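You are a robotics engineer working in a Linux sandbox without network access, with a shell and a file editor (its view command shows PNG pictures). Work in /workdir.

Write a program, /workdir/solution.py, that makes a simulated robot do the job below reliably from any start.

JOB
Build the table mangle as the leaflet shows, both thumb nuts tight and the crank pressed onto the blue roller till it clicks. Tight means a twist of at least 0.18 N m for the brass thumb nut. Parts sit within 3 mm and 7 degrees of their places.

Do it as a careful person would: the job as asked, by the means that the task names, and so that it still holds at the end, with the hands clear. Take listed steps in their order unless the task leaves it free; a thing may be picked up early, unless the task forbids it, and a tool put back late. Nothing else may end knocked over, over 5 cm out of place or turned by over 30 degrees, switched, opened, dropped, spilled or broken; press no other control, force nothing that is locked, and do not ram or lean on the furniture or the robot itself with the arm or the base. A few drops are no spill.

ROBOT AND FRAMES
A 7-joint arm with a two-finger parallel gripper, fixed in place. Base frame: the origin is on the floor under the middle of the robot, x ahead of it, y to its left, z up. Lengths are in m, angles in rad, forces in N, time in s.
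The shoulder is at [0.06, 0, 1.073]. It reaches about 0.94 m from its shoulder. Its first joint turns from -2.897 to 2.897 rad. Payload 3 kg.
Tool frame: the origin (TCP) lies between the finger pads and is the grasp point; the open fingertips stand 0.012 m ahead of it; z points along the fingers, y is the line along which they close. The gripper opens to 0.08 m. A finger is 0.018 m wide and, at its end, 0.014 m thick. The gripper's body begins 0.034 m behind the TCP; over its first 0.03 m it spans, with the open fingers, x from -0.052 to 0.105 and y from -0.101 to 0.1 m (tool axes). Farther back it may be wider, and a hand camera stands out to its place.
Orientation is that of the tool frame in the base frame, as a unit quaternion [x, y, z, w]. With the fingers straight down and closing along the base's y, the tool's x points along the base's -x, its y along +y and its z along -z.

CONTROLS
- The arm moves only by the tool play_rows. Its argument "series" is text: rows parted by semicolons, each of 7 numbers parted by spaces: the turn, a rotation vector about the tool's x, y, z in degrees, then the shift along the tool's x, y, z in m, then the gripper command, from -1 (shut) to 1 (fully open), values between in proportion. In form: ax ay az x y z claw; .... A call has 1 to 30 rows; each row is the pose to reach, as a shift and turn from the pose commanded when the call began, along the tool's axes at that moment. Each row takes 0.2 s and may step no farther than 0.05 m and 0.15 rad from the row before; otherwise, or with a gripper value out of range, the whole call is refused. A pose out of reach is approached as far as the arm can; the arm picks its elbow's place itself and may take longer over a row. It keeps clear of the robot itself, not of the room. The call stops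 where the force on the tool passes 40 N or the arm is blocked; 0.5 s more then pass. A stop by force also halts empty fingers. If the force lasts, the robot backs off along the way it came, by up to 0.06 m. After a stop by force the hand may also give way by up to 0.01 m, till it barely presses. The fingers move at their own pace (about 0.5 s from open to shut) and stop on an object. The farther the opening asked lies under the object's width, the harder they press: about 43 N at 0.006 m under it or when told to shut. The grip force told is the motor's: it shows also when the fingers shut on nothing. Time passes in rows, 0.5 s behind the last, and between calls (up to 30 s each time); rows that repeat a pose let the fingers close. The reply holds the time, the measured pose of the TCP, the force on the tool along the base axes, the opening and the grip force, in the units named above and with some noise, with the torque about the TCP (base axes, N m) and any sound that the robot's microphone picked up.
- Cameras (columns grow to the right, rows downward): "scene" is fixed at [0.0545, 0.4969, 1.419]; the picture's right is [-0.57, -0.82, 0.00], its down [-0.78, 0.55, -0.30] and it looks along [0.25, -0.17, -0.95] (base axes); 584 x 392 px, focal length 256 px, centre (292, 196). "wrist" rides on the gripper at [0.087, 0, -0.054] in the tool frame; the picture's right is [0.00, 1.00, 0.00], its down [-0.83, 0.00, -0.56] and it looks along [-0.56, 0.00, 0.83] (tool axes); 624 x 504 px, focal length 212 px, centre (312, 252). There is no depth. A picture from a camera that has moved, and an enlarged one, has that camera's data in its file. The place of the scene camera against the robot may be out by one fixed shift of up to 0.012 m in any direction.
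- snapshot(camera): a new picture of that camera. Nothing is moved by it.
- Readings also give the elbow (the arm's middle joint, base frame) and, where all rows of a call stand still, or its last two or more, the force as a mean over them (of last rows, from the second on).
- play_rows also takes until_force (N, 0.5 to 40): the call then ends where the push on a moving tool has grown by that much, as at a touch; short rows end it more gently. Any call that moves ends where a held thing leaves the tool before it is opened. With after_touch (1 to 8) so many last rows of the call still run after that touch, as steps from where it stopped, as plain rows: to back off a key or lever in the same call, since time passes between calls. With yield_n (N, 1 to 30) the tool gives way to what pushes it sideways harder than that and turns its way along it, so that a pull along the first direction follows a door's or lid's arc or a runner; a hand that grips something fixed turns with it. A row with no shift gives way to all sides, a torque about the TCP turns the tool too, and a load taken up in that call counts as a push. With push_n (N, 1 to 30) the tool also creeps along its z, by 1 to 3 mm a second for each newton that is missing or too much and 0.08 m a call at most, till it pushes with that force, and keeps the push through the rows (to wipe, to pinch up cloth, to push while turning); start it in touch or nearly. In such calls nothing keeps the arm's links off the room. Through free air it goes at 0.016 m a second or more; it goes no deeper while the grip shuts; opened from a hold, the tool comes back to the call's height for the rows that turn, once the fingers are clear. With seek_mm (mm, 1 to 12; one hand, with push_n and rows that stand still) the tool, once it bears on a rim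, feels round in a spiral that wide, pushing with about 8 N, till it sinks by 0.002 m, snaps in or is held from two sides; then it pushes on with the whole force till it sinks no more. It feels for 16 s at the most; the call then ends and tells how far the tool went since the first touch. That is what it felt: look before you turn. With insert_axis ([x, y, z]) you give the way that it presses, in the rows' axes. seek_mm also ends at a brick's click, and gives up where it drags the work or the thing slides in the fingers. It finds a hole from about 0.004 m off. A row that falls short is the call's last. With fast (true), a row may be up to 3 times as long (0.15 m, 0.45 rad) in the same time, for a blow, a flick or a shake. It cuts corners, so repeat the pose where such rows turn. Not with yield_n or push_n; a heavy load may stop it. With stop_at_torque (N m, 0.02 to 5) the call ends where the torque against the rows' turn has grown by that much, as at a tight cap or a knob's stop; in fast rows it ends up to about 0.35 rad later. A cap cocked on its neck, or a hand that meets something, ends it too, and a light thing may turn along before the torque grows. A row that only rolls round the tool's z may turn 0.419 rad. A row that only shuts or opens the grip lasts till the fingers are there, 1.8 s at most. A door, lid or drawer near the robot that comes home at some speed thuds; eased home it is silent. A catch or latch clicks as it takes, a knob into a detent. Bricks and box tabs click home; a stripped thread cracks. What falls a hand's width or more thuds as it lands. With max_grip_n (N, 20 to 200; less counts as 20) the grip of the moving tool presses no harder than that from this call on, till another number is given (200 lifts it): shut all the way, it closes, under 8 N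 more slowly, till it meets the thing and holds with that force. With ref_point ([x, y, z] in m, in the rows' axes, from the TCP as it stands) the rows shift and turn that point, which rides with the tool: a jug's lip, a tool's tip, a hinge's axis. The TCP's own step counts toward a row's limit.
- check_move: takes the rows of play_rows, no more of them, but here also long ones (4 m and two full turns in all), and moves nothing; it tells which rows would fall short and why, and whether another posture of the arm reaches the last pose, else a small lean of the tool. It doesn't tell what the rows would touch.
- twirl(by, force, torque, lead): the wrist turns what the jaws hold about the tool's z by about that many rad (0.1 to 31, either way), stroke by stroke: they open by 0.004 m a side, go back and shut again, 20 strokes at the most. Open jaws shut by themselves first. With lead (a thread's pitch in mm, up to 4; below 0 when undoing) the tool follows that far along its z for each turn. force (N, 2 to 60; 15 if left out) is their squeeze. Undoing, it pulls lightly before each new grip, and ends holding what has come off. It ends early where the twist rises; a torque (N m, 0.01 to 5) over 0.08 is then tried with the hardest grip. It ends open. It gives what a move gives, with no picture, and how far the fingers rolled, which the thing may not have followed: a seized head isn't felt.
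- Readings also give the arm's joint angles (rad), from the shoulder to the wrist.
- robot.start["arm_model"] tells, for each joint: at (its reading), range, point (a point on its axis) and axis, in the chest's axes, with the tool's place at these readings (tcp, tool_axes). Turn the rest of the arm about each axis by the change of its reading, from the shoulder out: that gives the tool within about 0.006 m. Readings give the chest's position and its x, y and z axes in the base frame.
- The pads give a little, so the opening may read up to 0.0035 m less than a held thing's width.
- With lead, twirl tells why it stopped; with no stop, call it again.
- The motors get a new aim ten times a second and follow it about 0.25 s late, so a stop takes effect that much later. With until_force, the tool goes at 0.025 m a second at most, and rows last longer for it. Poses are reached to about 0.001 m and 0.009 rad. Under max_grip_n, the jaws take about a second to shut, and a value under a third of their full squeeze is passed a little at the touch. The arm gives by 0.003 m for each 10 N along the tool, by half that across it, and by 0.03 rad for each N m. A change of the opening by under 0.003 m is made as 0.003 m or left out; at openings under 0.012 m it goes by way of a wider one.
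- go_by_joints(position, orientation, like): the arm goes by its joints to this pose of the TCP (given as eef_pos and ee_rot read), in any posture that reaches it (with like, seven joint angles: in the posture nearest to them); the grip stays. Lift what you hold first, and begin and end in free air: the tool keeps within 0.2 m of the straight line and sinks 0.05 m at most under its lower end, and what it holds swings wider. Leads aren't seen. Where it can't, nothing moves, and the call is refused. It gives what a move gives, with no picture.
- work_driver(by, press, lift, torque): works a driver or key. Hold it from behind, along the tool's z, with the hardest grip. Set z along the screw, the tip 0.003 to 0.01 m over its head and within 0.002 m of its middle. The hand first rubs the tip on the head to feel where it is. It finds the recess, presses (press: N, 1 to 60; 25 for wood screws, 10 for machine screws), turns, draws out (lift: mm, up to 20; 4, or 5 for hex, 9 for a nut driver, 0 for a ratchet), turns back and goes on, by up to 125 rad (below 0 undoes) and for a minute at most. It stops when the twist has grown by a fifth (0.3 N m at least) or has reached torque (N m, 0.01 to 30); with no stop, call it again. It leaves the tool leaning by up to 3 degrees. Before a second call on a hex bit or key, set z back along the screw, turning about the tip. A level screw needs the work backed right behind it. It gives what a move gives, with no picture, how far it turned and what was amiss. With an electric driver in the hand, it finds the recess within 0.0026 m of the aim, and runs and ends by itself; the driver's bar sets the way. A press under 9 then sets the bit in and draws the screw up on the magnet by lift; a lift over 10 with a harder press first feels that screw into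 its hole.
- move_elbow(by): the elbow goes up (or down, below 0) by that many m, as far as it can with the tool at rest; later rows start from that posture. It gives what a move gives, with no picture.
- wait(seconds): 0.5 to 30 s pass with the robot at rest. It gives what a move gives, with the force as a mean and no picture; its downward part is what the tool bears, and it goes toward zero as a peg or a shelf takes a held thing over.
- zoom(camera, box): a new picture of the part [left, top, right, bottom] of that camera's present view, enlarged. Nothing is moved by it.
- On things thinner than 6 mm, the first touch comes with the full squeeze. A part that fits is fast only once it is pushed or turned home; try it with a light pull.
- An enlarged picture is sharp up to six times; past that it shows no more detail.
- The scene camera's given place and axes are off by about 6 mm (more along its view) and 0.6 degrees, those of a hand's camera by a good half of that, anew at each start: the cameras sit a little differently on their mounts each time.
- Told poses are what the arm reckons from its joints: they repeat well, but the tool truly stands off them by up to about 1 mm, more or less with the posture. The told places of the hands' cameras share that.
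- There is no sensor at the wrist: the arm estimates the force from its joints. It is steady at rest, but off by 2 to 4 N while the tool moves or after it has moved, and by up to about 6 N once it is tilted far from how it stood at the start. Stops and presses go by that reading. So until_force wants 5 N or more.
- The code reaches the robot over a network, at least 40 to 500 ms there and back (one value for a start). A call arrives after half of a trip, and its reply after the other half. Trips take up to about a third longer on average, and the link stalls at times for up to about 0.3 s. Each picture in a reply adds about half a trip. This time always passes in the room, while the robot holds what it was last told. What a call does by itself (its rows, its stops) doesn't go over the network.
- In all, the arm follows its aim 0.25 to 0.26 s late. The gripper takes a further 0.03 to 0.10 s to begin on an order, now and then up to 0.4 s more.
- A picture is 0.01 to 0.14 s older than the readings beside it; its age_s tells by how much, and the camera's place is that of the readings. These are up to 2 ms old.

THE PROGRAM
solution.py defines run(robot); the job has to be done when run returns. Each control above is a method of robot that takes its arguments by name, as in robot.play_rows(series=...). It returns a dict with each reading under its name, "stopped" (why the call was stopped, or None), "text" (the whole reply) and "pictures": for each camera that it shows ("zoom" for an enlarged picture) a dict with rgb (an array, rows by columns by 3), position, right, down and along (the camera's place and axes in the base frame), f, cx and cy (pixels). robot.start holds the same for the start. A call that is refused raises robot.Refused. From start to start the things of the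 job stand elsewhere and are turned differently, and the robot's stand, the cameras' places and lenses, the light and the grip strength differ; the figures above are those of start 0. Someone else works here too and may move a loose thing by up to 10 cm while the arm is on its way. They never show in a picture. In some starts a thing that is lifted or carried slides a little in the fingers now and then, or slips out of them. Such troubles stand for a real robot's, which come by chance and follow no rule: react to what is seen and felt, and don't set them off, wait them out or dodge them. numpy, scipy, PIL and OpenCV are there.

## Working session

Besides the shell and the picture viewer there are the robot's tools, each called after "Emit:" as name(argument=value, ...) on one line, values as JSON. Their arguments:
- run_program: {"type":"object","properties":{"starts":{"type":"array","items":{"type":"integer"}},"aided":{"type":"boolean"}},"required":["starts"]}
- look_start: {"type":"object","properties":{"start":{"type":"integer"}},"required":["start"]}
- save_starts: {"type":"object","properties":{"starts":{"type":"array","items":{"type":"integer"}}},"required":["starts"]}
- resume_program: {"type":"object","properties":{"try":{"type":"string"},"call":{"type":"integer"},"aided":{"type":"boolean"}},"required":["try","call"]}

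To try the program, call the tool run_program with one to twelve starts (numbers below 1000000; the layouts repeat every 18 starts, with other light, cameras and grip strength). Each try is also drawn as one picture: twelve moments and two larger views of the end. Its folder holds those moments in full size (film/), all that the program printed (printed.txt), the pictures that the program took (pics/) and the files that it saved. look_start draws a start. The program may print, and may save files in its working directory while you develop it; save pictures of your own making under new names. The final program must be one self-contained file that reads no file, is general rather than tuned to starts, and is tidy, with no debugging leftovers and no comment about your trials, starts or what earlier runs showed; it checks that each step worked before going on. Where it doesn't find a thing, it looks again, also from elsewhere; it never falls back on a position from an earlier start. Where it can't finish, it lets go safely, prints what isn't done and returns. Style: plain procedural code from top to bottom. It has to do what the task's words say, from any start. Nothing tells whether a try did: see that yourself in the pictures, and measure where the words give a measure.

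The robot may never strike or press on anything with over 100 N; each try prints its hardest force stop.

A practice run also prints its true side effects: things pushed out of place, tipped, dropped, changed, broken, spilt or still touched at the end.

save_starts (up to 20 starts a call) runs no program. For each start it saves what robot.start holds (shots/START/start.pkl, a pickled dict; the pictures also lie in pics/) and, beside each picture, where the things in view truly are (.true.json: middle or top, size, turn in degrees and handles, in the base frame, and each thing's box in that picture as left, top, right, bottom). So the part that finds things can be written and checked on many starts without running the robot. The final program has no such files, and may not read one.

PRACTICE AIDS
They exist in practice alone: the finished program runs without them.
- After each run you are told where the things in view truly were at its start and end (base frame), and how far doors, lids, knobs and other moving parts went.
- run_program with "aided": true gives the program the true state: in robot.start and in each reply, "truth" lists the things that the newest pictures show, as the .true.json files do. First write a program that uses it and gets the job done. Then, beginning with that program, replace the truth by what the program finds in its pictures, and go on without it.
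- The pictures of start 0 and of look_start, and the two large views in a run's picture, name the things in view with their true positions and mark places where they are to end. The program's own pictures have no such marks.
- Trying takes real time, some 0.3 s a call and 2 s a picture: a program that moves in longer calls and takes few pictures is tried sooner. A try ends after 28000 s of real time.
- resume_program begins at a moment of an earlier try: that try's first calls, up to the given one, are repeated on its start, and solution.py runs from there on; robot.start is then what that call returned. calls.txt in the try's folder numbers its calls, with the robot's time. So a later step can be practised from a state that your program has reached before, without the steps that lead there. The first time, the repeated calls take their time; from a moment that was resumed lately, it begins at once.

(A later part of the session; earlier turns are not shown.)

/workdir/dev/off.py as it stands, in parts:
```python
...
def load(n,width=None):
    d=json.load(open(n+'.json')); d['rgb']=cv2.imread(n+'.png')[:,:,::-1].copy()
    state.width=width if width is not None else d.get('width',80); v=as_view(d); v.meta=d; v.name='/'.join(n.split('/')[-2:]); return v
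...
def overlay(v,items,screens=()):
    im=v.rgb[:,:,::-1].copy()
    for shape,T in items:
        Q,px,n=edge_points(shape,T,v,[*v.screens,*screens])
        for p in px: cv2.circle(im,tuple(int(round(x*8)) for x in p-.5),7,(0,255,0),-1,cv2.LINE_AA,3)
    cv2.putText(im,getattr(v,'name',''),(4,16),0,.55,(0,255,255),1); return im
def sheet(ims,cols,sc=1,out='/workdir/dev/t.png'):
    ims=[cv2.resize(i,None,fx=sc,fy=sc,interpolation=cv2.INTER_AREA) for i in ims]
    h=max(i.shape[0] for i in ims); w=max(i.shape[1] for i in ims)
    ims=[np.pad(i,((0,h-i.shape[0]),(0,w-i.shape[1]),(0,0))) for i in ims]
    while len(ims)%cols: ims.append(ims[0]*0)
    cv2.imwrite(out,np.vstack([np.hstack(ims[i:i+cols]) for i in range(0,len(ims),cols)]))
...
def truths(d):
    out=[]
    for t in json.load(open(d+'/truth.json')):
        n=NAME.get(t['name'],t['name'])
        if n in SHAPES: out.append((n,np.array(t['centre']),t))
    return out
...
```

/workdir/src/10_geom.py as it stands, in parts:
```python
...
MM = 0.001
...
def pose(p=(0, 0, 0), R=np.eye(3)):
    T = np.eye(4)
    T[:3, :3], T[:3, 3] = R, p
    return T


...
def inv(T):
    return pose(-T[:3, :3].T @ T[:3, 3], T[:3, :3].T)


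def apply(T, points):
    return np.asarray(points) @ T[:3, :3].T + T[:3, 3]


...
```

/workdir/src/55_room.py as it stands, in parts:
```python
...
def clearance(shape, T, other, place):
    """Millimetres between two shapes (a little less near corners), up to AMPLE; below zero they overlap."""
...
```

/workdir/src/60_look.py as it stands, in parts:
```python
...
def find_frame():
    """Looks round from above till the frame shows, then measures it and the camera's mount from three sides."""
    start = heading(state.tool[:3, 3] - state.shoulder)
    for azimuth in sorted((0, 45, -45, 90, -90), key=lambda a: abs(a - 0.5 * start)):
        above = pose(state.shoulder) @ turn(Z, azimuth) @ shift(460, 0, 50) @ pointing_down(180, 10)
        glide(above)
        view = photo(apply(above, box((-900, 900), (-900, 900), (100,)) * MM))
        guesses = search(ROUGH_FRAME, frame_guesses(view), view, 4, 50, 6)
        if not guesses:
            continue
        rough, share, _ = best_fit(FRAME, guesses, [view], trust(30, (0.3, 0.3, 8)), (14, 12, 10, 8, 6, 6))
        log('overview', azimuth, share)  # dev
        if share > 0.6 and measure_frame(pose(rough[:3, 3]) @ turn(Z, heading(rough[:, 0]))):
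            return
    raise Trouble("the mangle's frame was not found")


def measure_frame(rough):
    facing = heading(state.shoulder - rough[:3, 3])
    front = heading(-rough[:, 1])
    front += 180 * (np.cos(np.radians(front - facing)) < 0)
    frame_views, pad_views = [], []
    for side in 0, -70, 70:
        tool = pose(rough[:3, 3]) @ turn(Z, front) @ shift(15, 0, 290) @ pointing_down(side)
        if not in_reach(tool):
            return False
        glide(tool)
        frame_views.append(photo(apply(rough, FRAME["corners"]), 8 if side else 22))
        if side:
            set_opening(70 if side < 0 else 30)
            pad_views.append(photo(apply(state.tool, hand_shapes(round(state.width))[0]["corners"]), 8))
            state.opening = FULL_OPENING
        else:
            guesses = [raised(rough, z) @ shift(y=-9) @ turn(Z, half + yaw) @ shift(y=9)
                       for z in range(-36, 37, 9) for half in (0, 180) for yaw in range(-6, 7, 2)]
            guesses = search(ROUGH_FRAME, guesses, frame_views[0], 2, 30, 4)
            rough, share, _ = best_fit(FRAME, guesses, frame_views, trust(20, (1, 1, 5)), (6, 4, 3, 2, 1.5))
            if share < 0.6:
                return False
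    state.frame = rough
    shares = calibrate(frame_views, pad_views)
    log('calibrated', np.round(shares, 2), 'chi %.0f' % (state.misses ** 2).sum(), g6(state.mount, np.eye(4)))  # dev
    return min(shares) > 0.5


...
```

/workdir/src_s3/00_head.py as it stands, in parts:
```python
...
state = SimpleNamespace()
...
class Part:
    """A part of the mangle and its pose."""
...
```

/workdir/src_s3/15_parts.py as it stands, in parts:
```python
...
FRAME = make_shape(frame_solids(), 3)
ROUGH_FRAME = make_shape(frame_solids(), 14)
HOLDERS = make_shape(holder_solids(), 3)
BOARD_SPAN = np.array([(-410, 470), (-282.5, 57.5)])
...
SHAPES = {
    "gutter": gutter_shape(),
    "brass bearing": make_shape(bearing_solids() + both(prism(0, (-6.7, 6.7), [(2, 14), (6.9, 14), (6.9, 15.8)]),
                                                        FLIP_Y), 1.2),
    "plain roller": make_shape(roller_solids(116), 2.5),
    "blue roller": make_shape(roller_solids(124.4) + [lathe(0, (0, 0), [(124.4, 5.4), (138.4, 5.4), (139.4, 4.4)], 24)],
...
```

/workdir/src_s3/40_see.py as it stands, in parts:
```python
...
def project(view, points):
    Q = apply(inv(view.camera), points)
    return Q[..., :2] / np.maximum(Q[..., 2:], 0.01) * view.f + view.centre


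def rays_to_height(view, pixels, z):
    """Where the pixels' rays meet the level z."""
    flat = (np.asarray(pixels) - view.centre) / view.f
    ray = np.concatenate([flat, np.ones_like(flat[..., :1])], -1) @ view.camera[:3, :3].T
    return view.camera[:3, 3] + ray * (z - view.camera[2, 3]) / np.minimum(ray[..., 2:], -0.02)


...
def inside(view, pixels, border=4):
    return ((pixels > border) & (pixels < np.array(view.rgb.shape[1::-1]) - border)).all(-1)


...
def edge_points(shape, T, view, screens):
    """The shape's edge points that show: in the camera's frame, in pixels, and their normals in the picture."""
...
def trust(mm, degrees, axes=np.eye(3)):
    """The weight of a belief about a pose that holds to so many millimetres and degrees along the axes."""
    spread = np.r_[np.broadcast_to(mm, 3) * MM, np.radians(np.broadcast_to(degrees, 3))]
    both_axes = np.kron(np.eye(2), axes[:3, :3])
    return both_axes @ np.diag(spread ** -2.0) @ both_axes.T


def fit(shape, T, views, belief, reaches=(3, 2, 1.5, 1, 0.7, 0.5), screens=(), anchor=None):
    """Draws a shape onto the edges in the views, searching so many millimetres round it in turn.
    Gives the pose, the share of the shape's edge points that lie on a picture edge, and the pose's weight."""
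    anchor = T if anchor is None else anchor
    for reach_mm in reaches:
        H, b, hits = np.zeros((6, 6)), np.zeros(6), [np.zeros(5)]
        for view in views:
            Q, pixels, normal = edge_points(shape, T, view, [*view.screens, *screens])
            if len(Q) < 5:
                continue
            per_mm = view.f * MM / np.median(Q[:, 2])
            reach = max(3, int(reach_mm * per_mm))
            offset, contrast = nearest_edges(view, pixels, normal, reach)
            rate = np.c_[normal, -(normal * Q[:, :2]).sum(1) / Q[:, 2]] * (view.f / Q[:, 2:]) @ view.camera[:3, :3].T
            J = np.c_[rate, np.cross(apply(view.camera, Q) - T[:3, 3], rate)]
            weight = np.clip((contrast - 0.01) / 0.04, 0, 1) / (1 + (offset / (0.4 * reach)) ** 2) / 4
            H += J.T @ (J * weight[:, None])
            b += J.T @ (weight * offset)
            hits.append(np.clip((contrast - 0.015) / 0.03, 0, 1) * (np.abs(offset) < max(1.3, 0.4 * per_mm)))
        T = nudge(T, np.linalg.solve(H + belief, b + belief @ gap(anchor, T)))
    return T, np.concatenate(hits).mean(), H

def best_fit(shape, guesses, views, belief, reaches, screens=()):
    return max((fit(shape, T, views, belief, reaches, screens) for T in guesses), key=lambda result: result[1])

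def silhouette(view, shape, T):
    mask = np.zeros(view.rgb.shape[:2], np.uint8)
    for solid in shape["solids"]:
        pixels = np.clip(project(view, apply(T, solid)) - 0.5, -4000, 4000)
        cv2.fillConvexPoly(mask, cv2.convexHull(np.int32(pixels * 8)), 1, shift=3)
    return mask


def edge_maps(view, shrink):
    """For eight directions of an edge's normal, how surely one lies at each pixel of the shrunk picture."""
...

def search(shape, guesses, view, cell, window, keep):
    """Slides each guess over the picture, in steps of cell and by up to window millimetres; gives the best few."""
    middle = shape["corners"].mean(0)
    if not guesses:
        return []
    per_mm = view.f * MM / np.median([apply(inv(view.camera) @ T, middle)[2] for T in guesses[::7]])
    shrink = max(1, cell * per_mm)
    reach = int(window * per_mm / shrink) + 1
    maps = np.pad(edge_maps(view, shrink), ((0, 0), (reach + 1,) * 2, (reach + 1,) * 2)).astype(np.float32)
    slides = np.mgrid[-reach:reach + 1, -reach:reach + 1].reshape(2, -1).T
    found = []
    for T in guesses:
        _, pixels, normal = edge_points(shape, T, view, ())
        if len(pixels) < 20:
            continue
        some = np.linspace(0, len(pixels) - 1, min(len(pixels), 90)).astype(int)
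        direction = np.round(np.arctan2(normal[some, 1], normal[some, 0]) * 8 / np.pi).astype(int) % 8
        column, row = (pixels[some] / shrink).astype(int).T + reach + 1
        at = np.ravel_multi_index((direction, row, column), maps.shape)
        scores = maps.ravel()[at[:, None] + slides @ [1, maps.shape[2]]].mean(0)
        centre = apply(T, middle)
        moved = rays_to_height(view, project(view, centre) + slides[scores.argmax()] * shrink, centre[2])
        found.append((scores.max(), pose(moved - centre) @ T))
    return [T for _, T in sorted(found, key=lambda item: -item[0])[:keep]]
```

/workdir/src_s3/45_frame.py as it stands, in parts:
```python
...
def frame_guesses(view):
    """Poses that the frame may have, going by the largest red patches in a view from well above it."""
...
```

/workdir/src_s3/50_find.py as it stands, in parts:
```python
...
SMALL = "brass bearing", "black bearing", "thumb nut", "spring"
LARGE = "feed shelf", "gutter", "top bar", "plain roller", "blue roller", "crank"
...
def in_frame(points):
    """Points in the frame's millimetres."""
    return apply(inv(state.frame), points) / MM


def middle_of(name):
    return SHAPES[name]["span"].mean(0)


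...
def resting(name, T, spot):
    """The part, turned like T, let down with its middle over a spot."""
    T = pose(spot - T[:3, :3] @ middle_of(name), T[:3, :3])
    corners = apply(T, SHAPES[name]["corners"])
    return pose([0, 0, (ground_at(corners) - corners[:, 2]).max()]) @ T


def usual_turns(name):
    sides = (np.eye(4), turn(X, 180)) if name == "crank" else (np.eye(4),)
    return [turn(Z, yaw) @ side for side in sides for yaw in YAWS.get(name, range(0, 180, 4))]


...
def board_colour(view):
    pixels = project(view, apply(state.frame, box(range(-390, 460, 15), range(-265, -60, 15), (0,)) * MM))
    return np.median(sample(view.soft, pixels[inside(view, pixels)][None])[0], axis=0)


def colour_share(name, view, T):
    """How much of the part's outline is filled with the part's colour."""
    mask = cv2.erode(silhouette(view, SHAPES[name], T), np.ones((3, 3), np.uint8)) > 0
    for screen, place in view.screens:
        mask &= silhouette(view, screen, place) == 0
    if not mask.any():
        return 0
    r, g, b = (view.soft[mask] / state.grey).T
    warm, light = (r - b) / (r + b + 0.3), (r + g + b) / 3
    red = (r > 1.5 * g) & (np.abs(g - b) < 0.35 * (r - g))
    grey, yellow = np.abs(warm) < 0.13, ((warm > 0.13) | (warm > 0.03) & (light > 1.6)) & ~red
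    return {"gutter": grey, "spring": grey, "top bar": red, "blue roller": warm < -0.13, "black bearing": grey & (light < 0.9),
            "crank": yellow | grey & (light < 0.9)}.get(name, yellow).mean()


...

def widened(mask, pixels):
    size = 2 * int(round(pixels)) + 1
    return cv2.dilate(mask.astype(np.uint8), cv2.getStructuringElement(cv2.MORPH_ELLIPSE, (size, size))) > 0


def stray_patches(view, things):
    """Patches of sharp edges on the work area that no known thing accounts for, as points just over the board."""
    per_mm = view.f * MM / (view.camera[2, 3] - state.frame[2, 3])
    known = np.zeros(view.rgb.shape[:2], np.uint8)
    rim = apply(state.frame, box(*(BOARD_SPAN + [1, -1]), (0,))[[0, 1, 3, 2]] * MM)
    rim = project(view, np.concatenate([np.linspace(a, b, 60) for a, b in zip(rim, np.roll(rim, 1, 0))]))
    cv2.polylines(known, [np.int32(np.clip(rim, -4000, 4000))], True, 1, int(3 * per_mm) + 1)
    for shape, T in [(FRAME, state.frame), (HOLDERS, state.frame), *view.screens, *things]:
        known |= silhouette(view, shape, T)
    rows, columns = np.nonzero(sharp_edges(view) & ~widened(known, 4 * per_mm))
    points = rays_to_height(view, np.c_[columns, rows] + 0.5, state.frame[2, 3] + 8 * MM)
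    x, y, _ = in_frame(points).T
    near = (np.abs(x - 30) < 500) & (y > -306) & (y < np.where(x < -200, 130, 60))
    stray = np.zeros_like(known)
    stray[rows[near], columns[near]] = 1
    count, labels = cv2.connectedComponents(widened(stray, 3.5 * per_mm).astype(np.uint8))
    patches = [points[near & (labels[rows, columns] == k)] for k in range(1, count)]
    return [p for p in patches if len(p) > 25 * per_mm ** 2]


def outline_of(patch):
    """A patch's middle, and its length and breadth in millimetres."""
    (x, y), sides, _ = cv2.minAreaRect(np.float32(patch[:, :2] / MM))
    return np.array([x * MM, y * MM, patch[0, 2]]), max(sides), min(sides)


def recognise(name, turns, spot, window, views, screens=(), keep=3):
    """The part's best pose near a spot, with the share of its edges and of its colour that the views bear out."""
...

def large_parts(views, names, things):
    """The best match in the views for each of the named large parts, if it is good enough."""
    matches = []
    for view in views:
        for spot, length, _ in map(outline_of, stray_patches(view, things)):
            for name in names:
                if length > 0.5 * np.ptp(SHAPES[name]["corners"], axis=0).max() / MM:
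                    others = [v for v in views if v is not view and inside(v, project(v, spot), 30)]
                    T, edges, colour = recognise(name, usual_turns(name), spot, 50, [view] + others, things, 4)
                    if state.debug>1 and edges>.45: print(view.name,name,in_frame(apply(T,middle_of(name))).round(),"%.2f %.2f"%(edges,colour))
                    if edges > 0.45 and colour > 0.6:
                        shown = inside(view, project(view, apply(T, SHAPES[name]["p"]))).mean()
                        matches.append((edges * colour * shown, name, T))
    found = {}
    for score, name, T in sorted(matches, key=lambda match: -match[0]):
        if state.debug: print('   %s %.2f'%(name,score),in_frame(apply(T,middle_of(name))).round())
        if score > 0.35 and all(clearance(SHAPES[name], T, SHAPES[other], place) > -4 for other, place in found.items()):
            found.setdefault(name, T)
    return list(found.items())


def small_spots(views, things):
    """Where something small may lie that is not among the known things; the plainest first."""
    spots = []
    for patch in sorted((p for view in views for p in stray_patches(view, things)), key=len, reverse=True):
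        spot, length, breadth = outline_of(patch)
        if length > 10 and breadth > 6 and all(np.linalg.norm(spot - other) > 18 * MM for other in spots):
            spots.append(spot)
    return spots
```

View /workdir/dev/t.png

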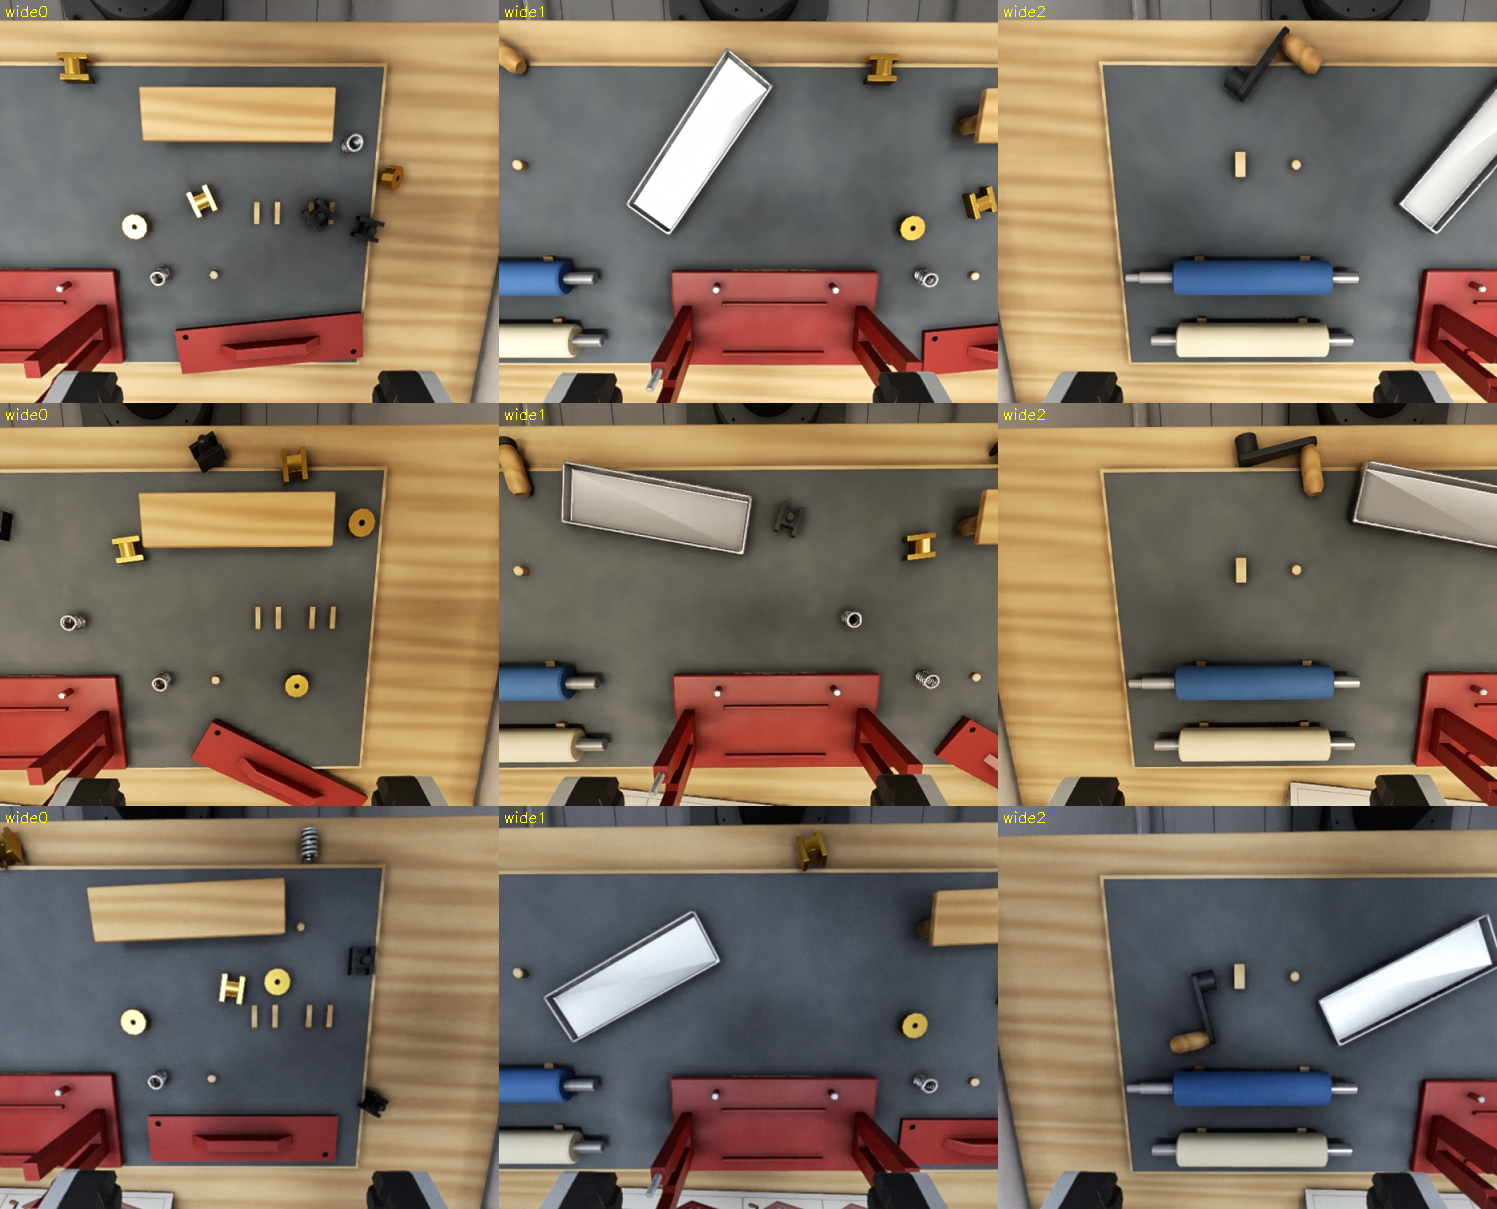

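```bash
cd /workdir && python - <<'E'
p='src/50_find.py'; s=open(p).read()
a=s.index('def colour_share'); b=s.index('def widened')
s=s[:a]+'''def tones(pixels):
    """How warm and how light pixels are against the board's grey, and which of them are red."""
    r, g, b = np.moveaxis(pixels / state.grey, -1, 0)
    return (r - b) / (r + b + 0.3), (r + g + b) / 3, (r > 1.5 * g) & (np.abs(g - b) < 0.35 * (r - g))


def colour_share(name, view, T):
    """How much of the part's outline is filled with the part's colour."""
    mask = cv2.erode(silhouette(view, SHAPES[name], T), np.ones((3, 3), np.uint8)) > 0
    for screen, place in view.screens:
        mask &= silhouette(view, screen, place) == 0
    if not mask.any():
        return 0
    warm, light, red = tones(view.soft[mask])
    grey, yellow = np.abs(warm) < 0.13, ((warm > 0.13) | (warm > 0.03) & (light > 1.6)) & ~red
    black = grey & (light < 0.9)
    return {"gutter": grey, "spring": grey, "top bar": red, "blue roller": warm < -0.13, "black bearing": black,
            "crank": yellow | black}.get(name, yellow).mean()


def sharp_edges(view):
    detail = np.linalg.norm(view.soft - cv2.GaussianBlur(view.soft, (0, 0), 1.2), axis=2)
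    return detail > 0.07 * (view.soft.mean(2) + 25)


'''+s[b:]
a=s.index('def stray_patches'); b=s.index('def outline_of')
s=s[:a]+'''def stray_patches(view, things):
    """Patches of sharp edges or of colour on the work area that no known thing accounts for,
    as points just over the board."""
    per_mm = view.f * MM / (view.camera[2, 3] - state.frame[2, 3])
    pixels = np.dstack(np.meshgrid(*map(np.arange, view.rgb.shape[1::-1]))) + 0.5
    x, y, _ = np.moveaxis(in_frame(rays_to_height(view, pixels, state.frame[2, 3])), -1, 0)
    inward = np.minimum(np.minimum(x - BOARD_SPAN[0, 0], BOARD_SPAN[0, 1] - x),
                        np.minimum(y - BOARD_SPAN[1, 0], BOARD_SPAN[1, 1] - y))
    known = np.zeros(view.rgb.shape[:2], np.uint8)
    for shape, T in [(FRAME, state.frame), (HOLDERS, state.frame), *view.screens, *things]:
        known |= silhouette(view, shape, T)
    warm, _, red = tones(view.soft)
    stray = sharp_edges(view) | red | (warm < -0.15) | (warm > 0.15) & (inward > 0)
    stray &= ~widened(known, 4 * per_mm) & (np.abs(inward - 1) > 5.5)
    stray &= (np.abs(x - 30) < 500) & (y > -316) & (y < np.where(x < -200, 130, 62))
    count, labels = cv2.connectedComponents(widened(stray, 3.5 * per_mm).astype(np.uint8))
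    patches = [pixels[stray & (labels == k)] for k in range(1, count)]
    return [rays_to_height(view, p, state.frame[2, 3] + 8 * MM) for p in patches if len(p) > 25 * per_mm ** 2]


'''+s[b:]
a=s.index('def large_parts'); b=s.index('def small_spots')
s=s[:a]+'''def large_parts(views, names, things):
    """The best match in the views for each of the named large parts, if it is good enough."""
    matches = []
    for view in views:
        for spot, length, _ in map(outline_of, stray_patches(view, things)):
            others = [other for other in views if other is not view and inside(other, project(other, spot), 30)]
            for name in names:
                if length > 0.45 * np.ptp(SHAPES[name]["corners"], axis=0).max() / MM:
                    T, edges, colour = recognise(name, usual_turns(name), spot, 50, [view] + others, things, 4)
                    if edges > 0.4 and colour > 0.6:
                        shown = inside(view, project(view, apply(T, SHAPES[name]["p"]))).mean()
                        matches.append((edges * colour * shown, name, T))
    found = {}
    for score, name, T in sorted(matches, key=lambda match: -match[0]):
        if state.debug: print('   %s %.2f' % (name, score), in_frame(apply(T, middle_of(name))).round())  # dev
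        if score > 0.35 and all(clearance(SHAPES[name], T, SHAPES[other], place) > -4 for other, place in found.items()):
            found.setdefault(name, T)
    return [Part(name, T) for name, T in found.items()]


'''+s[b:]
open(p,'w').write(s)
E
cat > dev/o_sur.py <<'E'
exec(open('/workdir/dev/off.py').read())
state.debug=int(sys.argv[1]); ims=[]
for s in sys.argv[2:]:
    d=glob.glob('runs/*_start%s/wide0.json'%s)[-1][:-11]; state.mount,state.frame=np.load(d+'/cal.npy'); V=[load(d+'/wide%d'%i) for i in range(3)]; state.grey=board_colour(V[1]); t=time.time()
    parts=[]
    for _ in range(2): parts+=large_parts(V,[n for n in LARGE if n not in [p.name for p in parts]],[(SHAPES[p.name],p.T) for p in parts])
    un=small_spots(V,[(SHAPES[p.name],p.T) for p in parts]); TR=truths(d); msg=[]; used=set()
    for n,c,tt in TR:
        if n in LARGE:
            e=[np.linalg.norm(apply(p.T,middle_of(n))-c)/MM for p in parts if p.name==n]
            if not e or e[0]>3: msg.append(f'{n} {np.round(e)}')
        else:
            e=[np.linalg.norm((c-u)[:2])/MM for u in un]; used.add(np.argmin(e))
            if min(e)>8: msg.append(f'{n} T{tt["tilt"]} un{min(e):.0f}')
    print(s,len(parts),'un',len(un),'%.0fs'%(time.time()-t),'; '.join(msg),'extra',[tuple(in_frame(u)[:2].round().astype(int).tolist()) for k,u in enumerate(un) if k not in used],flush=True)
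    for v in V:
        im=overlay(v,[(SHAPES[p.name],p.T) for p in parts])
        for u in un: cv2.circle(im,tuple(int(x) for x in project(v,u)),14,(0,0,255),1)
        ims.append(im)
sheet(ims[:9],3,.8)
E
export OMP_NUM_THREADS=1; python dev/o_sur.py 0 36 37 38 39 41 44 > /tmp/a.txt & python dev/o_sur.py 0 46 47 48 51 52 53 7; wait; cat /tmp/a.txt
```

```text
46 5 un 16 17s blue roller [] extra [(316, -63), (291, -61), (422, -63), (219, -64), (320, 42), (-207, 96), (419, 1), (208, 4)]
47 5 un 10 15s brass bearing T23 un12; black bearing T0 un90; brass bearing T0 un10; top bar []; feed shelf [4.] extra [(-263, -113), (-210, 12), (221, 2)]
48 6 un 12 17s top bar [56.] extra [(-361, -111), (-61, -264), (-221, 88), (210, 5)]
51 5 un 17 13s blue roller []; spring T0 un10; spring T0 un10; feed shelf [389.] extra [(-353, -196), (316, -61), (291, -61), (422, -67), (218, -62), (-210, 88), (377, 46), (220, 0), (-395, 40)]
52 5 un 15 14s blue roller []; spring T0 un9; top bar [54.] extra [(317, -60), (-363, -63), (292, -61), (422, -59), (218, -59), (-238, 94), (219, 0)]
53 5 un 18 15s blue roller []; thumb nut T0 un9 extra [(315, -60), (292, -62), (421, -69), (-35, -310), (348, -308), (219, -57), (235, -308), (130, -309), (218, 1), (-417, -57)]
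7 5 un 14 14s blue roller [] extra [(315, -60), (294, -60), (422, -60), (314, -311), (220, -59), (-400, -111)]
36 5 un 14 13s blue roller []; spring T0 un8; black bearing T0 un9 extra [(315, -61), (291, -62), (422, -63), (218, -61), (-416, -113), (418, 46)]
37 5 un 16 15s blue roller []; thumb nut T0 un11; crank [4.] extra [(315, -61), (293, -62), (422, -62), (219, -62), (-211, 87), (186, -308), (220, -1), (-418, -90)]
38 6 un 12 15s gutter [7.]; plain roller [4.]; blue roller [24.]; spring T0 un10 extra [(346, -208), (315, -7), (296, -7), (220, 4)]
39 6 un 11 17s black bearing T0 un9 extra [(-194, -292), (218, 0), (220, -77)]
41 6 un 10 17s spring T0 un10; top bar [58.]; feed shelf [687.] extra [(-325, -113), (-198, -293)]
44 5 un 15 13s blue roller []; brass bearing T0 un11; thumb nut T0 un78; crank [3.] extra [(314, -59), (293, -61), (422, -60), (-384, -122), (219, -60), (-206, -292), (-314, -290), (220, 0)]
```

```bash
cd /workdir && cat > dev/o_dbg.py <<'E'
exec(open('/workdir/dev/off.py').read())
ims=[]
for s,name,i in (('36','blue roller',2),('48','top bar',0),('41','feed shelf',0)):
    d='runs/026_start'+s; state.mount,state.frame=np.load(d+'/cal.npy'); V=[load(d+'/wide%d'%i) for i in range(3)]; state.grey=board_colour(V[1]); v=V[i]
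    c=[c for n,c,t in truths(d) if n==name][0]
    for spot,l,b in map(outline_of,stray_patches(v,[])):
        if l>80:
            G=search(SHAPES[name],[resting(name,T,spot) for T in usual_turns(name)],v,2.2,50,4)
            T,e,col=recognise(name,usual_turns(name),spot,50,[v],[],4)
            print(s,in_frame(spot).round(),round(l),round(b),'true',in_frame(c).round(),'%.2f %.2f'%(e,col),in_frame(apply(T,middle_of(name))).round(),[in_frame(apply(g,middle_of(name))).round()[:2] for g in G])
            if np.linalg.norm(spot-c)<.08: ims.append(overlay(v,[(SHAPES[name],T)]))
sheet(ims,3,.8)
E
OMP_NUM_THREADS=1 python dev/o_dbg.py
```

```text
36 [  92. -184.    8.] 152 65 true [327. -63.  19.] 0.57 0.00 [  93. -201.   19.] [array([  93., -200.]), array([  95., -200.]), array([  89., -200.]), array([  96., -204.])]
36 [315. -61.   8.] 103 48 true [327. -63.  19.] 0.81 0.87 [326. -63.  19.] [array([328., -64.]), array([302., -61.]), array([326., -66.]), array([328., -61.])]
36 [315.  -7.   8.] 99 14 true [327. -63.  19.] 0.76 0.00 [303.  12.  19.] [array([329.,  14.]), array([304.,  12.]), array([329.,  22.]), array([301.,  19.])]
36 [294.  18.   8.] 333 58 true [327. -63.  19.] 0.76 0.00 [303.  12.  19.] [array([305.,  13.]), array([305.,  20.]), array([329.,  13.]), array([327.,  22.])]
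48 [-271. -264.    8.] 201 19 true [-264.   12.   12.] 0.49 0.00 [-284. -289.    7.] [array([-282., -287.]), array([-260., -287.]), array([-286., -281.]), array([-258., -268.])]
48 [-263. -111.    8.] 315 274 true [-264.   12.   12.] 0.16 0.19 [-300.  -80.   13.] [array([-302.,  -77.]), array([-306.,  -77.]), array([-299.,  -80.]), array([-238.,  -59.])]
41 [-275. -113.    8.] 318 250 true [-341. -222.   28.] 0.45 0.09 [-225.  -59.   28.] [array([-223.,  -60.]), array([-255.,  -60.]), array([-228.,  -60.]), array([-269., -126.])]
```

View /workdir/dev/t.png

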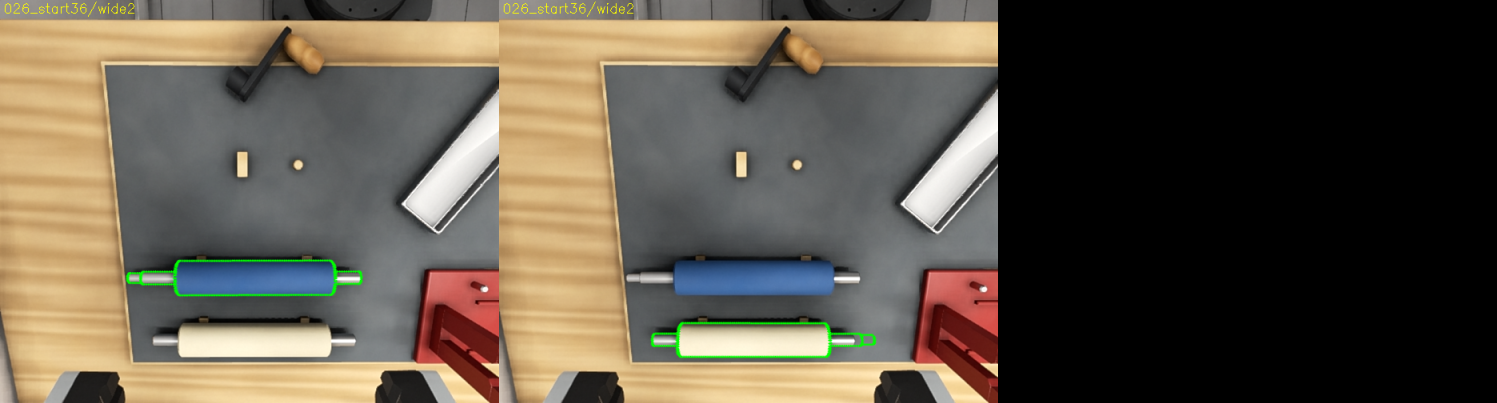

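```bash
cd /workdir && python - <<'E'
p='src/50_find.py'; s=open(p).read()
a=s.index('def stray_patches'); b=s.index('def outline_of')
s=s[:a]+'''def stray_patches(view, things, blobs=False):
    """Patches of sharp edges on the work area that no known thing accounts for, as points just over the board;
    with blobs, broad patches of colour too."""
    per_mm = view.f * MM / (view.camera[2, 3] - state.frame[2, 3])
    pixels = np.dstack(np.meshgrid(*map(np.arange, view.rgb.shape[1::-1]))) + 0.5
    x, y, _ = np.moveaxis(in_frame(rays_to_height(view, pixels, state.frame[2, 3])), -1, 0)
    inward = np.minimum(np.minimum(x - BOARD_SPAN[0, 0], BOARD_SPAN[0, 1] - x),
                        np.minimum(y - BOARD_SPAN[1, 0], BOARD_SPAN[1, 1] - y))
    known = (np.abs(x - 30) > 500) | (y < -316) | (y > np.where(x < -200, 130, 62))
    for shape, T in [(FRAME, state.frame), *view.screens, *things]:
        known |= widened(silhouette(view, shape, T), 4 * per_mm)
    warm, light, red = tones(view.soft)
    fittings = widened(silhouette(view, HOLDERS, state.frame), 3 * per_mm) & (light > 0.6) | (np.abs(inward - 1) < 4.5)
    masks = [(sharp_edges(view) | (light < 0.4) & (inward > 0)) & ~known & ~fittings]
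    if blobs:
        masks += [~widened(~mask | known, 7 * per_mm) for mask in (red, warm < -0.17, (light > 1.25) & (warm > 0.08) & (inward > 0))]
    patches = []
    for mask in masks:
        count, labels = cv2.connectedComponents(widened(mask, 3.5 * per_mm).astype(np.uint8))
        patches += [pixels[mask & (labels == k)] for k in range(1, count)]
    return [rays_to_height(view, p, state.frame[2, 3] + 8 * MM) for p in patches if len(p) > 25 * per_mm ** 2]


'''+s[b:]
s=s.replace("map(outline_of, stray_patches(view, things)):\n            others","map(outline_of, stray_patches(view, things, True)):\n            others")
s=s.replace('''    return [rays_to_height(view, p, state''','''    if state.debug > 1: view.mask = masks[0]  # dev
    return [rays_to_height(view, p, state''')
open(p,'w').write(s)
E
export OMP_NUM_THREADS=1; python dev/o_sur.py 0 36 37 38 39 41 44 > /tmp/a.txt & python dev/o_sur.py 0 46 47 48 51 52 53 7; wait; cat /tmp/a.txt
```

```text
46 6 un 16 24s plain roller [616.]; brass bearing T0 un12; black bearing T90 un152 extra [(310, -2), (266, 17), (342, -85), (328, -184), (-207, 96), (-301, -129), (270, -186), (-283, -128)]
47 6 un 16 25s brass bearing T23 un207; black bearing T0 un64; brass bearing T0 un11; feed shelf [4.]; thumb nut T0 un14; crank [458.] extra [(-264, -114), (367, -129), (262, -5), (319, -7), (225, -74), (329, -177), (417, 7), (-332, -138), (-315, -232)]
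48 6 un 19 21s gutter [286.]; brass bearing T0 un15 extra [(269, -198), (39, -198), (190, -298), (122, -298), (-386, -83), (-221, 88), (-359, -133), (334, -185), (419, -73), (206, 6), (208, -69)]
51 6 un 18 23s brass bearing T0 un59; black bearing T0 un36; spring T0 un9; feed shelf [389.] extra [(-265, -89), (333, -9), (336, -84), (-308, -247), (427, -213), (261, -7), (-210, 88), (328, -181), (-338, -133), (271, -181)]
52 6 un 17 23s  extra [(319, -11), (-326, -113), (307, 43), (348, -83), (442, -200), (-238, 94), (262, -7), (-339, -235), (-360, -133)]
53 6 un 19 23s black bearing T0 un27; spring T0 un38; thumb nut T0 un12 extra [(-56, -256), (-35, -310), (348, -308), (-320, 2), (260, -7), (326, 42), (235, -308), (130, -309), (221, -77), (-338, -133), (214, 3)]
7 6 un 16 26s black bearing T0 un19; brass bearing T0 un70; thumb nut T0 un37 extra [(-257, -190), (314, -311), (-400, -111), (-225, -142), (-221, -211), (269, -195), (-359, -132), (-337, -132)]
36 6 un 12 24s brass bearing T0 un12; black bearing T0 un15 extra [(-391, -149), (307, 43), (372, -82), (-187, -235)]
37 6 un 15 20s thumb nut T0 un65; thumb nut T0 un11; crank [4.] extra [(-267, -249), (-342, -45), (344, -83), (262, -7), (-211, 87), (186, -307), (-360, -132), (-338, -131)]
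38 6 un 15 21s gutter [7.]; brass bearing T0 un9; black bearing T0 un42; thumb nut T0 un62 extra [(312, -250), (262, -7), (346, -81), (-189, -237), (454, 12), (-338, -132), (328, -179)]
39 6 un 16 21s gutter [4.]; black bearing T0 un11; thumb nut T0 un62; crank [162.] extra [(349, -135), (249, -113), (-264, -108), (317, -11), (261, -7), (325, 43), (-193, -291), (-325, -227), (-300, -134)]
41 6 un 18 22s gutter [318.]; spring T0 un9 extra [(31, -199), (258, -262), (31, -298), (-338, -12), (345, -82), (97, -297), (-199, -293), (330, -182), (-359, -133), (-337, -133)]
44 6 un 19 16s gutter [27.]; brass bearing T0 un11; black bearing T0 un12; thumb nut T0 un56; crank [3.] extra [(-384, -107), (213, -249), (346, -82), (261, -7), (365, -273), (-185, -231), (-206, -292), (-360, -133), (461, -1), (-337, -133), (214, 3)]
```

```bash
cd /workdir && python - <<'E'
p='src/40_see.py'; s=open(p).read()
a=s.index('def search')
s=s[:a]+'''def search(shape, guesses, view, cell, window, keep, tint=None):
    """Slides each guess over the picture, in steps of cell and by up to window millimetres; gives the best few as
    (score, pose). With a tint, the pixels of the right colour, the shape's first solid has to lie on those."""
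    middle, body = shape["corners"].mean(0), shape["solids"][0]
    core = 0.3 * body.mean(0) + 0.7 * body[::1 + len(body) // 12]
    if not guesses:
        return []
    per_mm = view.f * MM / np.median([apply(inv(view.camera) @ T, middle)[2] for T in guesses[::7]])
    shrink = max(1, cell * per_mm)
    reach = int(window * per_mm / shrink) + 1
    maps = edge_maps(view, shrink)
    tint = np.ones_like(maps[0]) if tint is None else cv2.resize(np.float32(tint), maps.shape[:0:-1])
    maps = np.pad([*maps, tint], ((0, 0), (reach + 1,) * 2, (reach + 1,) * 2)).astype(np.float32)
    slides = np.mgrid[-reach:reach + 1, -reach:reach + 1].reshape(2, -1).T

    def slid(layers, pixels):
        column, row = (pixels / shrink).astype(int).T + reach + 1
        at = np.ravel_multi_index((layers, row, column), maps.shape, mode="clip")
        return maps.take(at[:, None] + slides @ [1, maps.shape[2]], mode="clip").mean(0)

    found = []
    for T in guesses:
        _, pixels, normal = edge_points(shape, T, view, ())
        if len(pixels) < 20:
            continue
        some = np.linspace(0, len(pixels) - 1, min(len(pixels), 90)).astype(int)
        direction = np.round(np.arctan2(normal[some, 1], normal[some, 0]) * 8 / np.pi).astype(int) % 8
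        scores = slid(direction, pixels[some]) * (0.2 + 0.8 * slid(8, project(view, apply(T, core))))
        centre = apply(T, middle)
        moved = rays_to_height(view, project(view, centre) + slides[scores.argmax()] * shrink, centre[2])
        found.append((scores.max(), pose(moved - centre) @ T))
    return sorted(found, key=lambda item: -item[0])[:keep]
'''
s=s.replace('''    return T, np.concatenate(hits).mean(), H

def best_fit''','''    return T, np.concatenate(hits).mean(), H


def best_fit''')
open(p,'w').write(s)

p='src/60_look.py'; s=open(p).read()
s=s.replace("guesses = search(ROUGH_FRAME, frame_guesses(view), view, 4, 50, 6)","guesses = [T for _, T in search(ROUGH_FRAME, frame_guesses(view), view, 4, 50, 6)]")
s=s.replace("guesses = search(ROUGH_FRAME, guesses, frame_views[0], 2, 30, 4)","guesses = [T for _, T in search(ROUGH_FRAME, guesses, frame_views[0], 2, 30, 4)]")
open(p,'w').write(s)

p='src/50_find.py'; s=open(p).read()
a=s.index('def tones'); 
s=s[:a]+'''def tinted(name, pixels):
    """Which pixels have the part's colour, going by the board's grey."""
    r, g, b = np.moveaxis(pixels / state.grey, -1, 0)
    warm, light = (r - b) / (r + b + 0.3), (r + g + b) / 3
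    red = (r > 1.5 * g) & (np.abs(g - b) < 0.35 * (r - g))
    grey, yellow = np.abs(warm) < 0.13, ((warm > 0.13) | (warm > 0.03) & (light > 1.6)) & ~red
    black = grey & (light < 0.9)
    return {"gutter": grey, "spring": grey, "top bar": red, "blue roller": warm < -0.13, "black bearing": black,
            "crank": yellow | black}.get(name, yellow)


def colour_share(name, view, T):
    """How much of the part's outline is filled with the part's colour."""
    mask = cv2.erode(silhouette(view, SHAPES[name], T), np.ones((3, 3), np.uint8)) > 0
    for screen, place in view.screens:
        mask &= silhouette(view, screen, place) == 0
    return tinted(name, view.soft[mask]).mean() if mask.any() else 0


def widened(mask, pixels):
    size = 2 * int(round(pixels)) + 1
    return cv2.dilate(mask.astype(np.uint8), cv2.getStructuringElement(cv2.MORPH_ELLIPSE, (size, size))) > 0


def scale_of(view):
    """Pixels for each millimetre on the board."""
    return view.f * MM / (view.camera[2, 3] - state.frame[2, 3])


def stray_edges(view, things):
    """The pixels of sharp edges on the work area that no known thing accounts for."""
    pixels = np.dstack(np.meshgrid(*map(np.arange, view.rgb.shape[1::-1]))) + 0.5
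    x, y, _ = np.moveaxis(in_frame(rays_to_height(view, pixels, state.frame[2, 3])), -1, 0)
    inward = np.minimum(np.minimum(x - BOARD_SPAN[0, 0], BOARD_SPAN[0, 1] - x),
                        np.minimum(y - BOARD_SPAN[1, 0], BOARD_SPAN[1, 1] - y))
    known = np.abs(inward - 1) < 1
    for shape, T in [(FRAME, state.frame), (HOLDERS, state.frame), *view.screens, *things]:
        known |= silhouette(view, shape, T) > 0
    detail = np.linalg.norm(view.soft - cv2.GaussianBlur(view.soft, (0, 0), 1.2), axis=2)
    sharp = detail > 0.06 * (view.soft.mean(2) + 25)
    work_area = (np.abs(x - 30) < 500) & (y > -312) & (y < np.where(x < -200, 130, 62))
    return sharp & work_area & ~widened(known, 3.5 * scale_of(view))


def over_board(view, mask):
    """The pixels of a mask as points just over the board."""
    return rays_to_height(view, np.argwhere(mask)[:, ::-1] + 0.5, state.frame[2, 3] + 8 * MM)


def refine(name, guesses, views, screens):
    """The best of the guesses, drawn onto the views, with the share of its edges and colour that they bear out."""
    if not guesses:
        return None, 0, 0
    reaches = np.array([3, 2.5, 2, 1.5, 1, 0.7]) * (1 if name in SMALL else 2.2)
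    T, share, _ = best_fit(SHAPES[name], guesses, views, trust((6, 6, 0.3), (0.1, 0.1, 8)), reaches, screens)
    leaning = best_fit(SHAPES[name], [T, *guesses], views, trust((6, 6, 3), 8 if name in SMALL else 3), reaches, screens)
    if leaning[1] > share + 0.06:
        T, share, _ = leaning
    return T, share, colour_share(name, views[0], T)


def guess_near(name, turns, spot, window, view, keep):
    guesses = [resting(name, T, spot) for T in turns]
    return search(SHAPES[name], guesses, view, 1 if name in SMALL else 2.2, window, keep, tinted(name, view.soft))


def recognise(name, turns, spot, window, views, screens=(), keep=3):
    return refine(name, [T for _, T in guess_near(name, turns, spot, window, views[0], keep)], views, screens)


def large_parts(views, names, things):
    """The best match in the views for each of the named large parts, if it is good enough."""
    hunches = {name: [] for name in names}
    for view in views:
        points = over_board(view, stray_edges(view, things))
        cells, counts = np.unique(np.round(points[:, :2] / 0.09), axis=0, return_counts=True)
        for x, y in cells[counts > 25 * scale_of(view) ** 2] * 0.09:
            for name in names:
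                found = guess_near(name, usual_turns(name), np.array([x, y, state.frame[2, 3]]), 50, view, 2)
                hunches[name] += [(score, T, view) for score, T in found]
    matches = []
    for name in names:
        for _, T, view in sorted(hunches[name], key=lambda hunch: -hunch[0])[:8]:
            spot = apply(T, middle_of(name))
            others = [other for other in views if other is not view and inside(other, project(other, spot), 30)]
            T, edges, colour = refine(name, [T], [view] + others, things)
            shown = max(inside(v, project(v, apply(T, SHAPES[name]["p"]))).mean() for v in views)
            matches.append((edges * min(colour / 0.8, 1) * shown, name, T))
    found = {}
    for score, name, T in sorted(matches, key=lambda match: -match[0]):
        if state.debug: print('   %s %.2f' % (name, score), in_frame(apply(T, middle_of(name))).round())  # dev
        if score > 0.4 and all(clearance(SHAPES[name], T, SHAPES[other], place) > -4 for other, place in found.items()):
            if name not in found and state.debug == 0: print(name[:5], '%.2f' % score, end=' ')  # dev
            found.setdefault(name, T)
    return [Part(name, T) for name, T in found.items()]


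def small_spots(views, things):
    """Where something small may lie that is not among the known things; the plainest first."""
    patches = []
    for view in views:
        stray = stray_edges(view, things)
        count, labels = cv2.connectedComponents(widened(stray, 3.5 * scale_of(view)).astype(np.uint8))
        patches += [(over_board(view, stray & (labels == k)), scale_of(view) ** 2) for k in range(1, count)]
    spots = []
    for points, per_area in sorted(patches, key=lambda patch: -len(patch[0]) / patch[1]):
        (x, y), sides, _ = cv2.minAreaRect(np.float32(points[:, :2] / MM))
        spot = np.array([x * MM, y * MM, points[0, 2]])
        if len(points) > 15 * per_area and min(sides) > 6 and all(np.linalg.norm(spot - s) > 18 * MM for s in spots):
            spots.append(spot)
    return spots
'''
open(p,'w').write(s)
p='dev/o_sur.py'; s=open(p).read()
s=s.replace("    parts=[]\n    for _ in range(2): parts+=large_parts(V,[n for n in LARGE if n not in [p.name for p in parts]],[(SHAPES[p.name],p.T) for p in parts])\n","    parts=large_parts(V,LARGE,[]); pickle.dump([(p.name,p.T) for p in parts],open(d+'/large.pkl','wb'))\n")
s=s.replace("[tuple(in_frame(u)","[(k,)+tuple(in_frame(u)")
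open(p,'w').write(s)
E
export OMP_NUM_THREADS=1; python dev/o_sur.py 0 36 37 38 39 41 44 > /tmp/a.txt & python dev/o_sur.py 0 46 47 48 51 52 53 7; wait; cat /tmp/a.txt
```

```text
feed  0.96 top b 0.95 gutte 0.89 blue  0.81 crank 0.80 plain 0.55 46 6 un 14 30s black bearing T90 un9 extra [(0, -215, -274), (4, 315, -9), (9, 295, -8), (10, 218, 3), (11, 424, 27), (13, -207, 94)]
top b 0.94 plain 0.89 gutte 0.85 blue  0.83 feed  0.79 crank 0.46 47 6 un 17 33s black bearing T0 un91; brass bearing T0 un10; spring T90 un10; feed shelf [19.]; thumb nut T0 un12; crank [176.] extra [(0, 283, -268), (1, -264, -114), (2, 380, -141), (7, -67, -295), (8, -178, -219), (9, -119, -237), (12, 296, -8), (14, 220, 2), (15, 289, -83), (16, 221, -72)]
top b 0.95 gutte 0.87 plain 0.87 blue  0.80 feed  0.70 48 5 un 14 27s feed shelf [22.]; thumb nut T0 un15; crank [] extra [(1, 350, -186), (4, -148, -264), (7, -398, -114), (10, -221, 88), (12, 219, 1), (13, 210, -70)]
gutte 0.98 top b 0.94 feed  0.93 crank 0.87 blue  0.86 plain 0.85 51 6 un 14 29s brass bearing T0 un22; black bearing T0 un80; spring T0 un9 extra [(1, 310, -252), (2, -216, -274), (9, 390, 35), (10, -210, 88), (12, 220, 0), (13, 230, -81)]
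gutte 0.97 feed  0.96 top b 0.95 crank 0.87 plain 0.84 blue  0.80 52 6 un 14 32s spring T0 un9 extra [(4, 409, -224), (6, -392, -114), (9, -238, 94), (11, 220, 0), (12, 459, 3), (13, 228, -80)]
feed  0.96 crank 0.95 gutte 0.94 top b 0.94 plain 0.92 blue  0.84 53 6 un 13 30s black bearing T0 un82; spring T0 un60; thumb nut T0 un12 extra [(1, -213, -257), (4, 382, -234), (8, 218, 1), (10, 217, -75), (11, 460, 1)]
gutte 0.98 feed  0.97 top b 0.95 crank 0.92 blue  0.89 plain 0.88 7 6 un 10 30s thumb nut T0 un8 extra [(1, -327, -114), (9, 220, 0)]
gutte 0.97 top b 0.95 feed  0.94 plain 0.89 blue  0.81 crank 0.50 36 6 un 13 30s brass bearing T0 un62; black bearing T0 un15; crank [364.] extra [(0, 311, -251), (1, -321, -221), (5, 307, 42), (6, 172, -272), (7, 294, -296)]
top b 0.96 gutte 0.95 plain 0.87 blue  0.87 feed  0.83 crank 0.47 37 6 un 13 31s thumb nut T0 un66; thumb nut T0 un11; crank [9.] extra [(0, -392, -137), (5, -18, -290), (7, -122, -273), (8, -212, 87), (11, 220, -1), (12, -70, -259)]
gutte 0.99 feed  0.97 top b 0.95 blue  0.84 crank 0.82 plain 0.58 38 6 un 12 26s gutter [7.]; plain roller [4.]; black bearing T0 un53; feed shelf [3.]; thumb nut T0 un49 extra [(1, 311, -251), (5, 315, -6), (8, 296, -7), (9, 220, 4), (11, 209, -71)]
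gutte 0.97 top b 0.94 plain 0.89 feed  0.88 blue  0.80 crank 0.67 39 6 un 14 24s black bearing T0 un12; thumb nut T0 un17; crank [7.] extra [(1, 311, -252), (6, -170, -267), (9, 217, 1), (11, 220, -76), (12, 427, -72), (13, 250, -101)]
top b 0.96 feed  0.91 plain 0.89 gutte 0.89 blue  0.85 crank 0.58 41 6 un 14 26s brass bearing T0 un57; spring T0 un9; feed shelf [3.]; crank [128.] extra [(0, -213, -259), (1, -87, -259), (2, 329, -208), (8, -398, -67), (12, 282, -218), (13, 219, 1)]
gutte 0.98 feed  0.97 plain 0.91 blue  0.83 top b 0.65 crank 0.46 44 6 un 14 29s brass bearing T0 un11; thumb nut T0 un93; crank [448.] extra [(0, -302, -115), (1, 293, -296), (2, 388, -232), (8, 246, -263), (9, 256, -296), (12, 220, 0), (13, -206, -292)]
```

```bash
cd /workdir && cat > dev/o_mask.py <<'E'
exec(open('/workdir/dev/off.py').read())
state.debug=0; ims=[]
for a in sys.argv[1:]:
    s,i=a.split(':'); d=glob.glob('runs/*_start%s/wide0.json'%s)[-1][:-11]; state.mount,state.frame=np.load(d+'/cal.npy'); V=[load(d+'/wide%d'%i) for i in range(3)]; state.grey=board_colour(V[1])
    P=[(SHAPES[n],T) for n,T in pickle.load(open(d+'/large.pkl','rb'))]; v=V[int(i)]
    im=overlay(v,P); im[stray_edges(v,P)]=(255,0,255); ims.append(im)
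sheet(ims,3,.8)
E
python dev/o_mask.py 36:2 47:0 47:2 51:0 48:0 48:2
```

```text
(no output)
```

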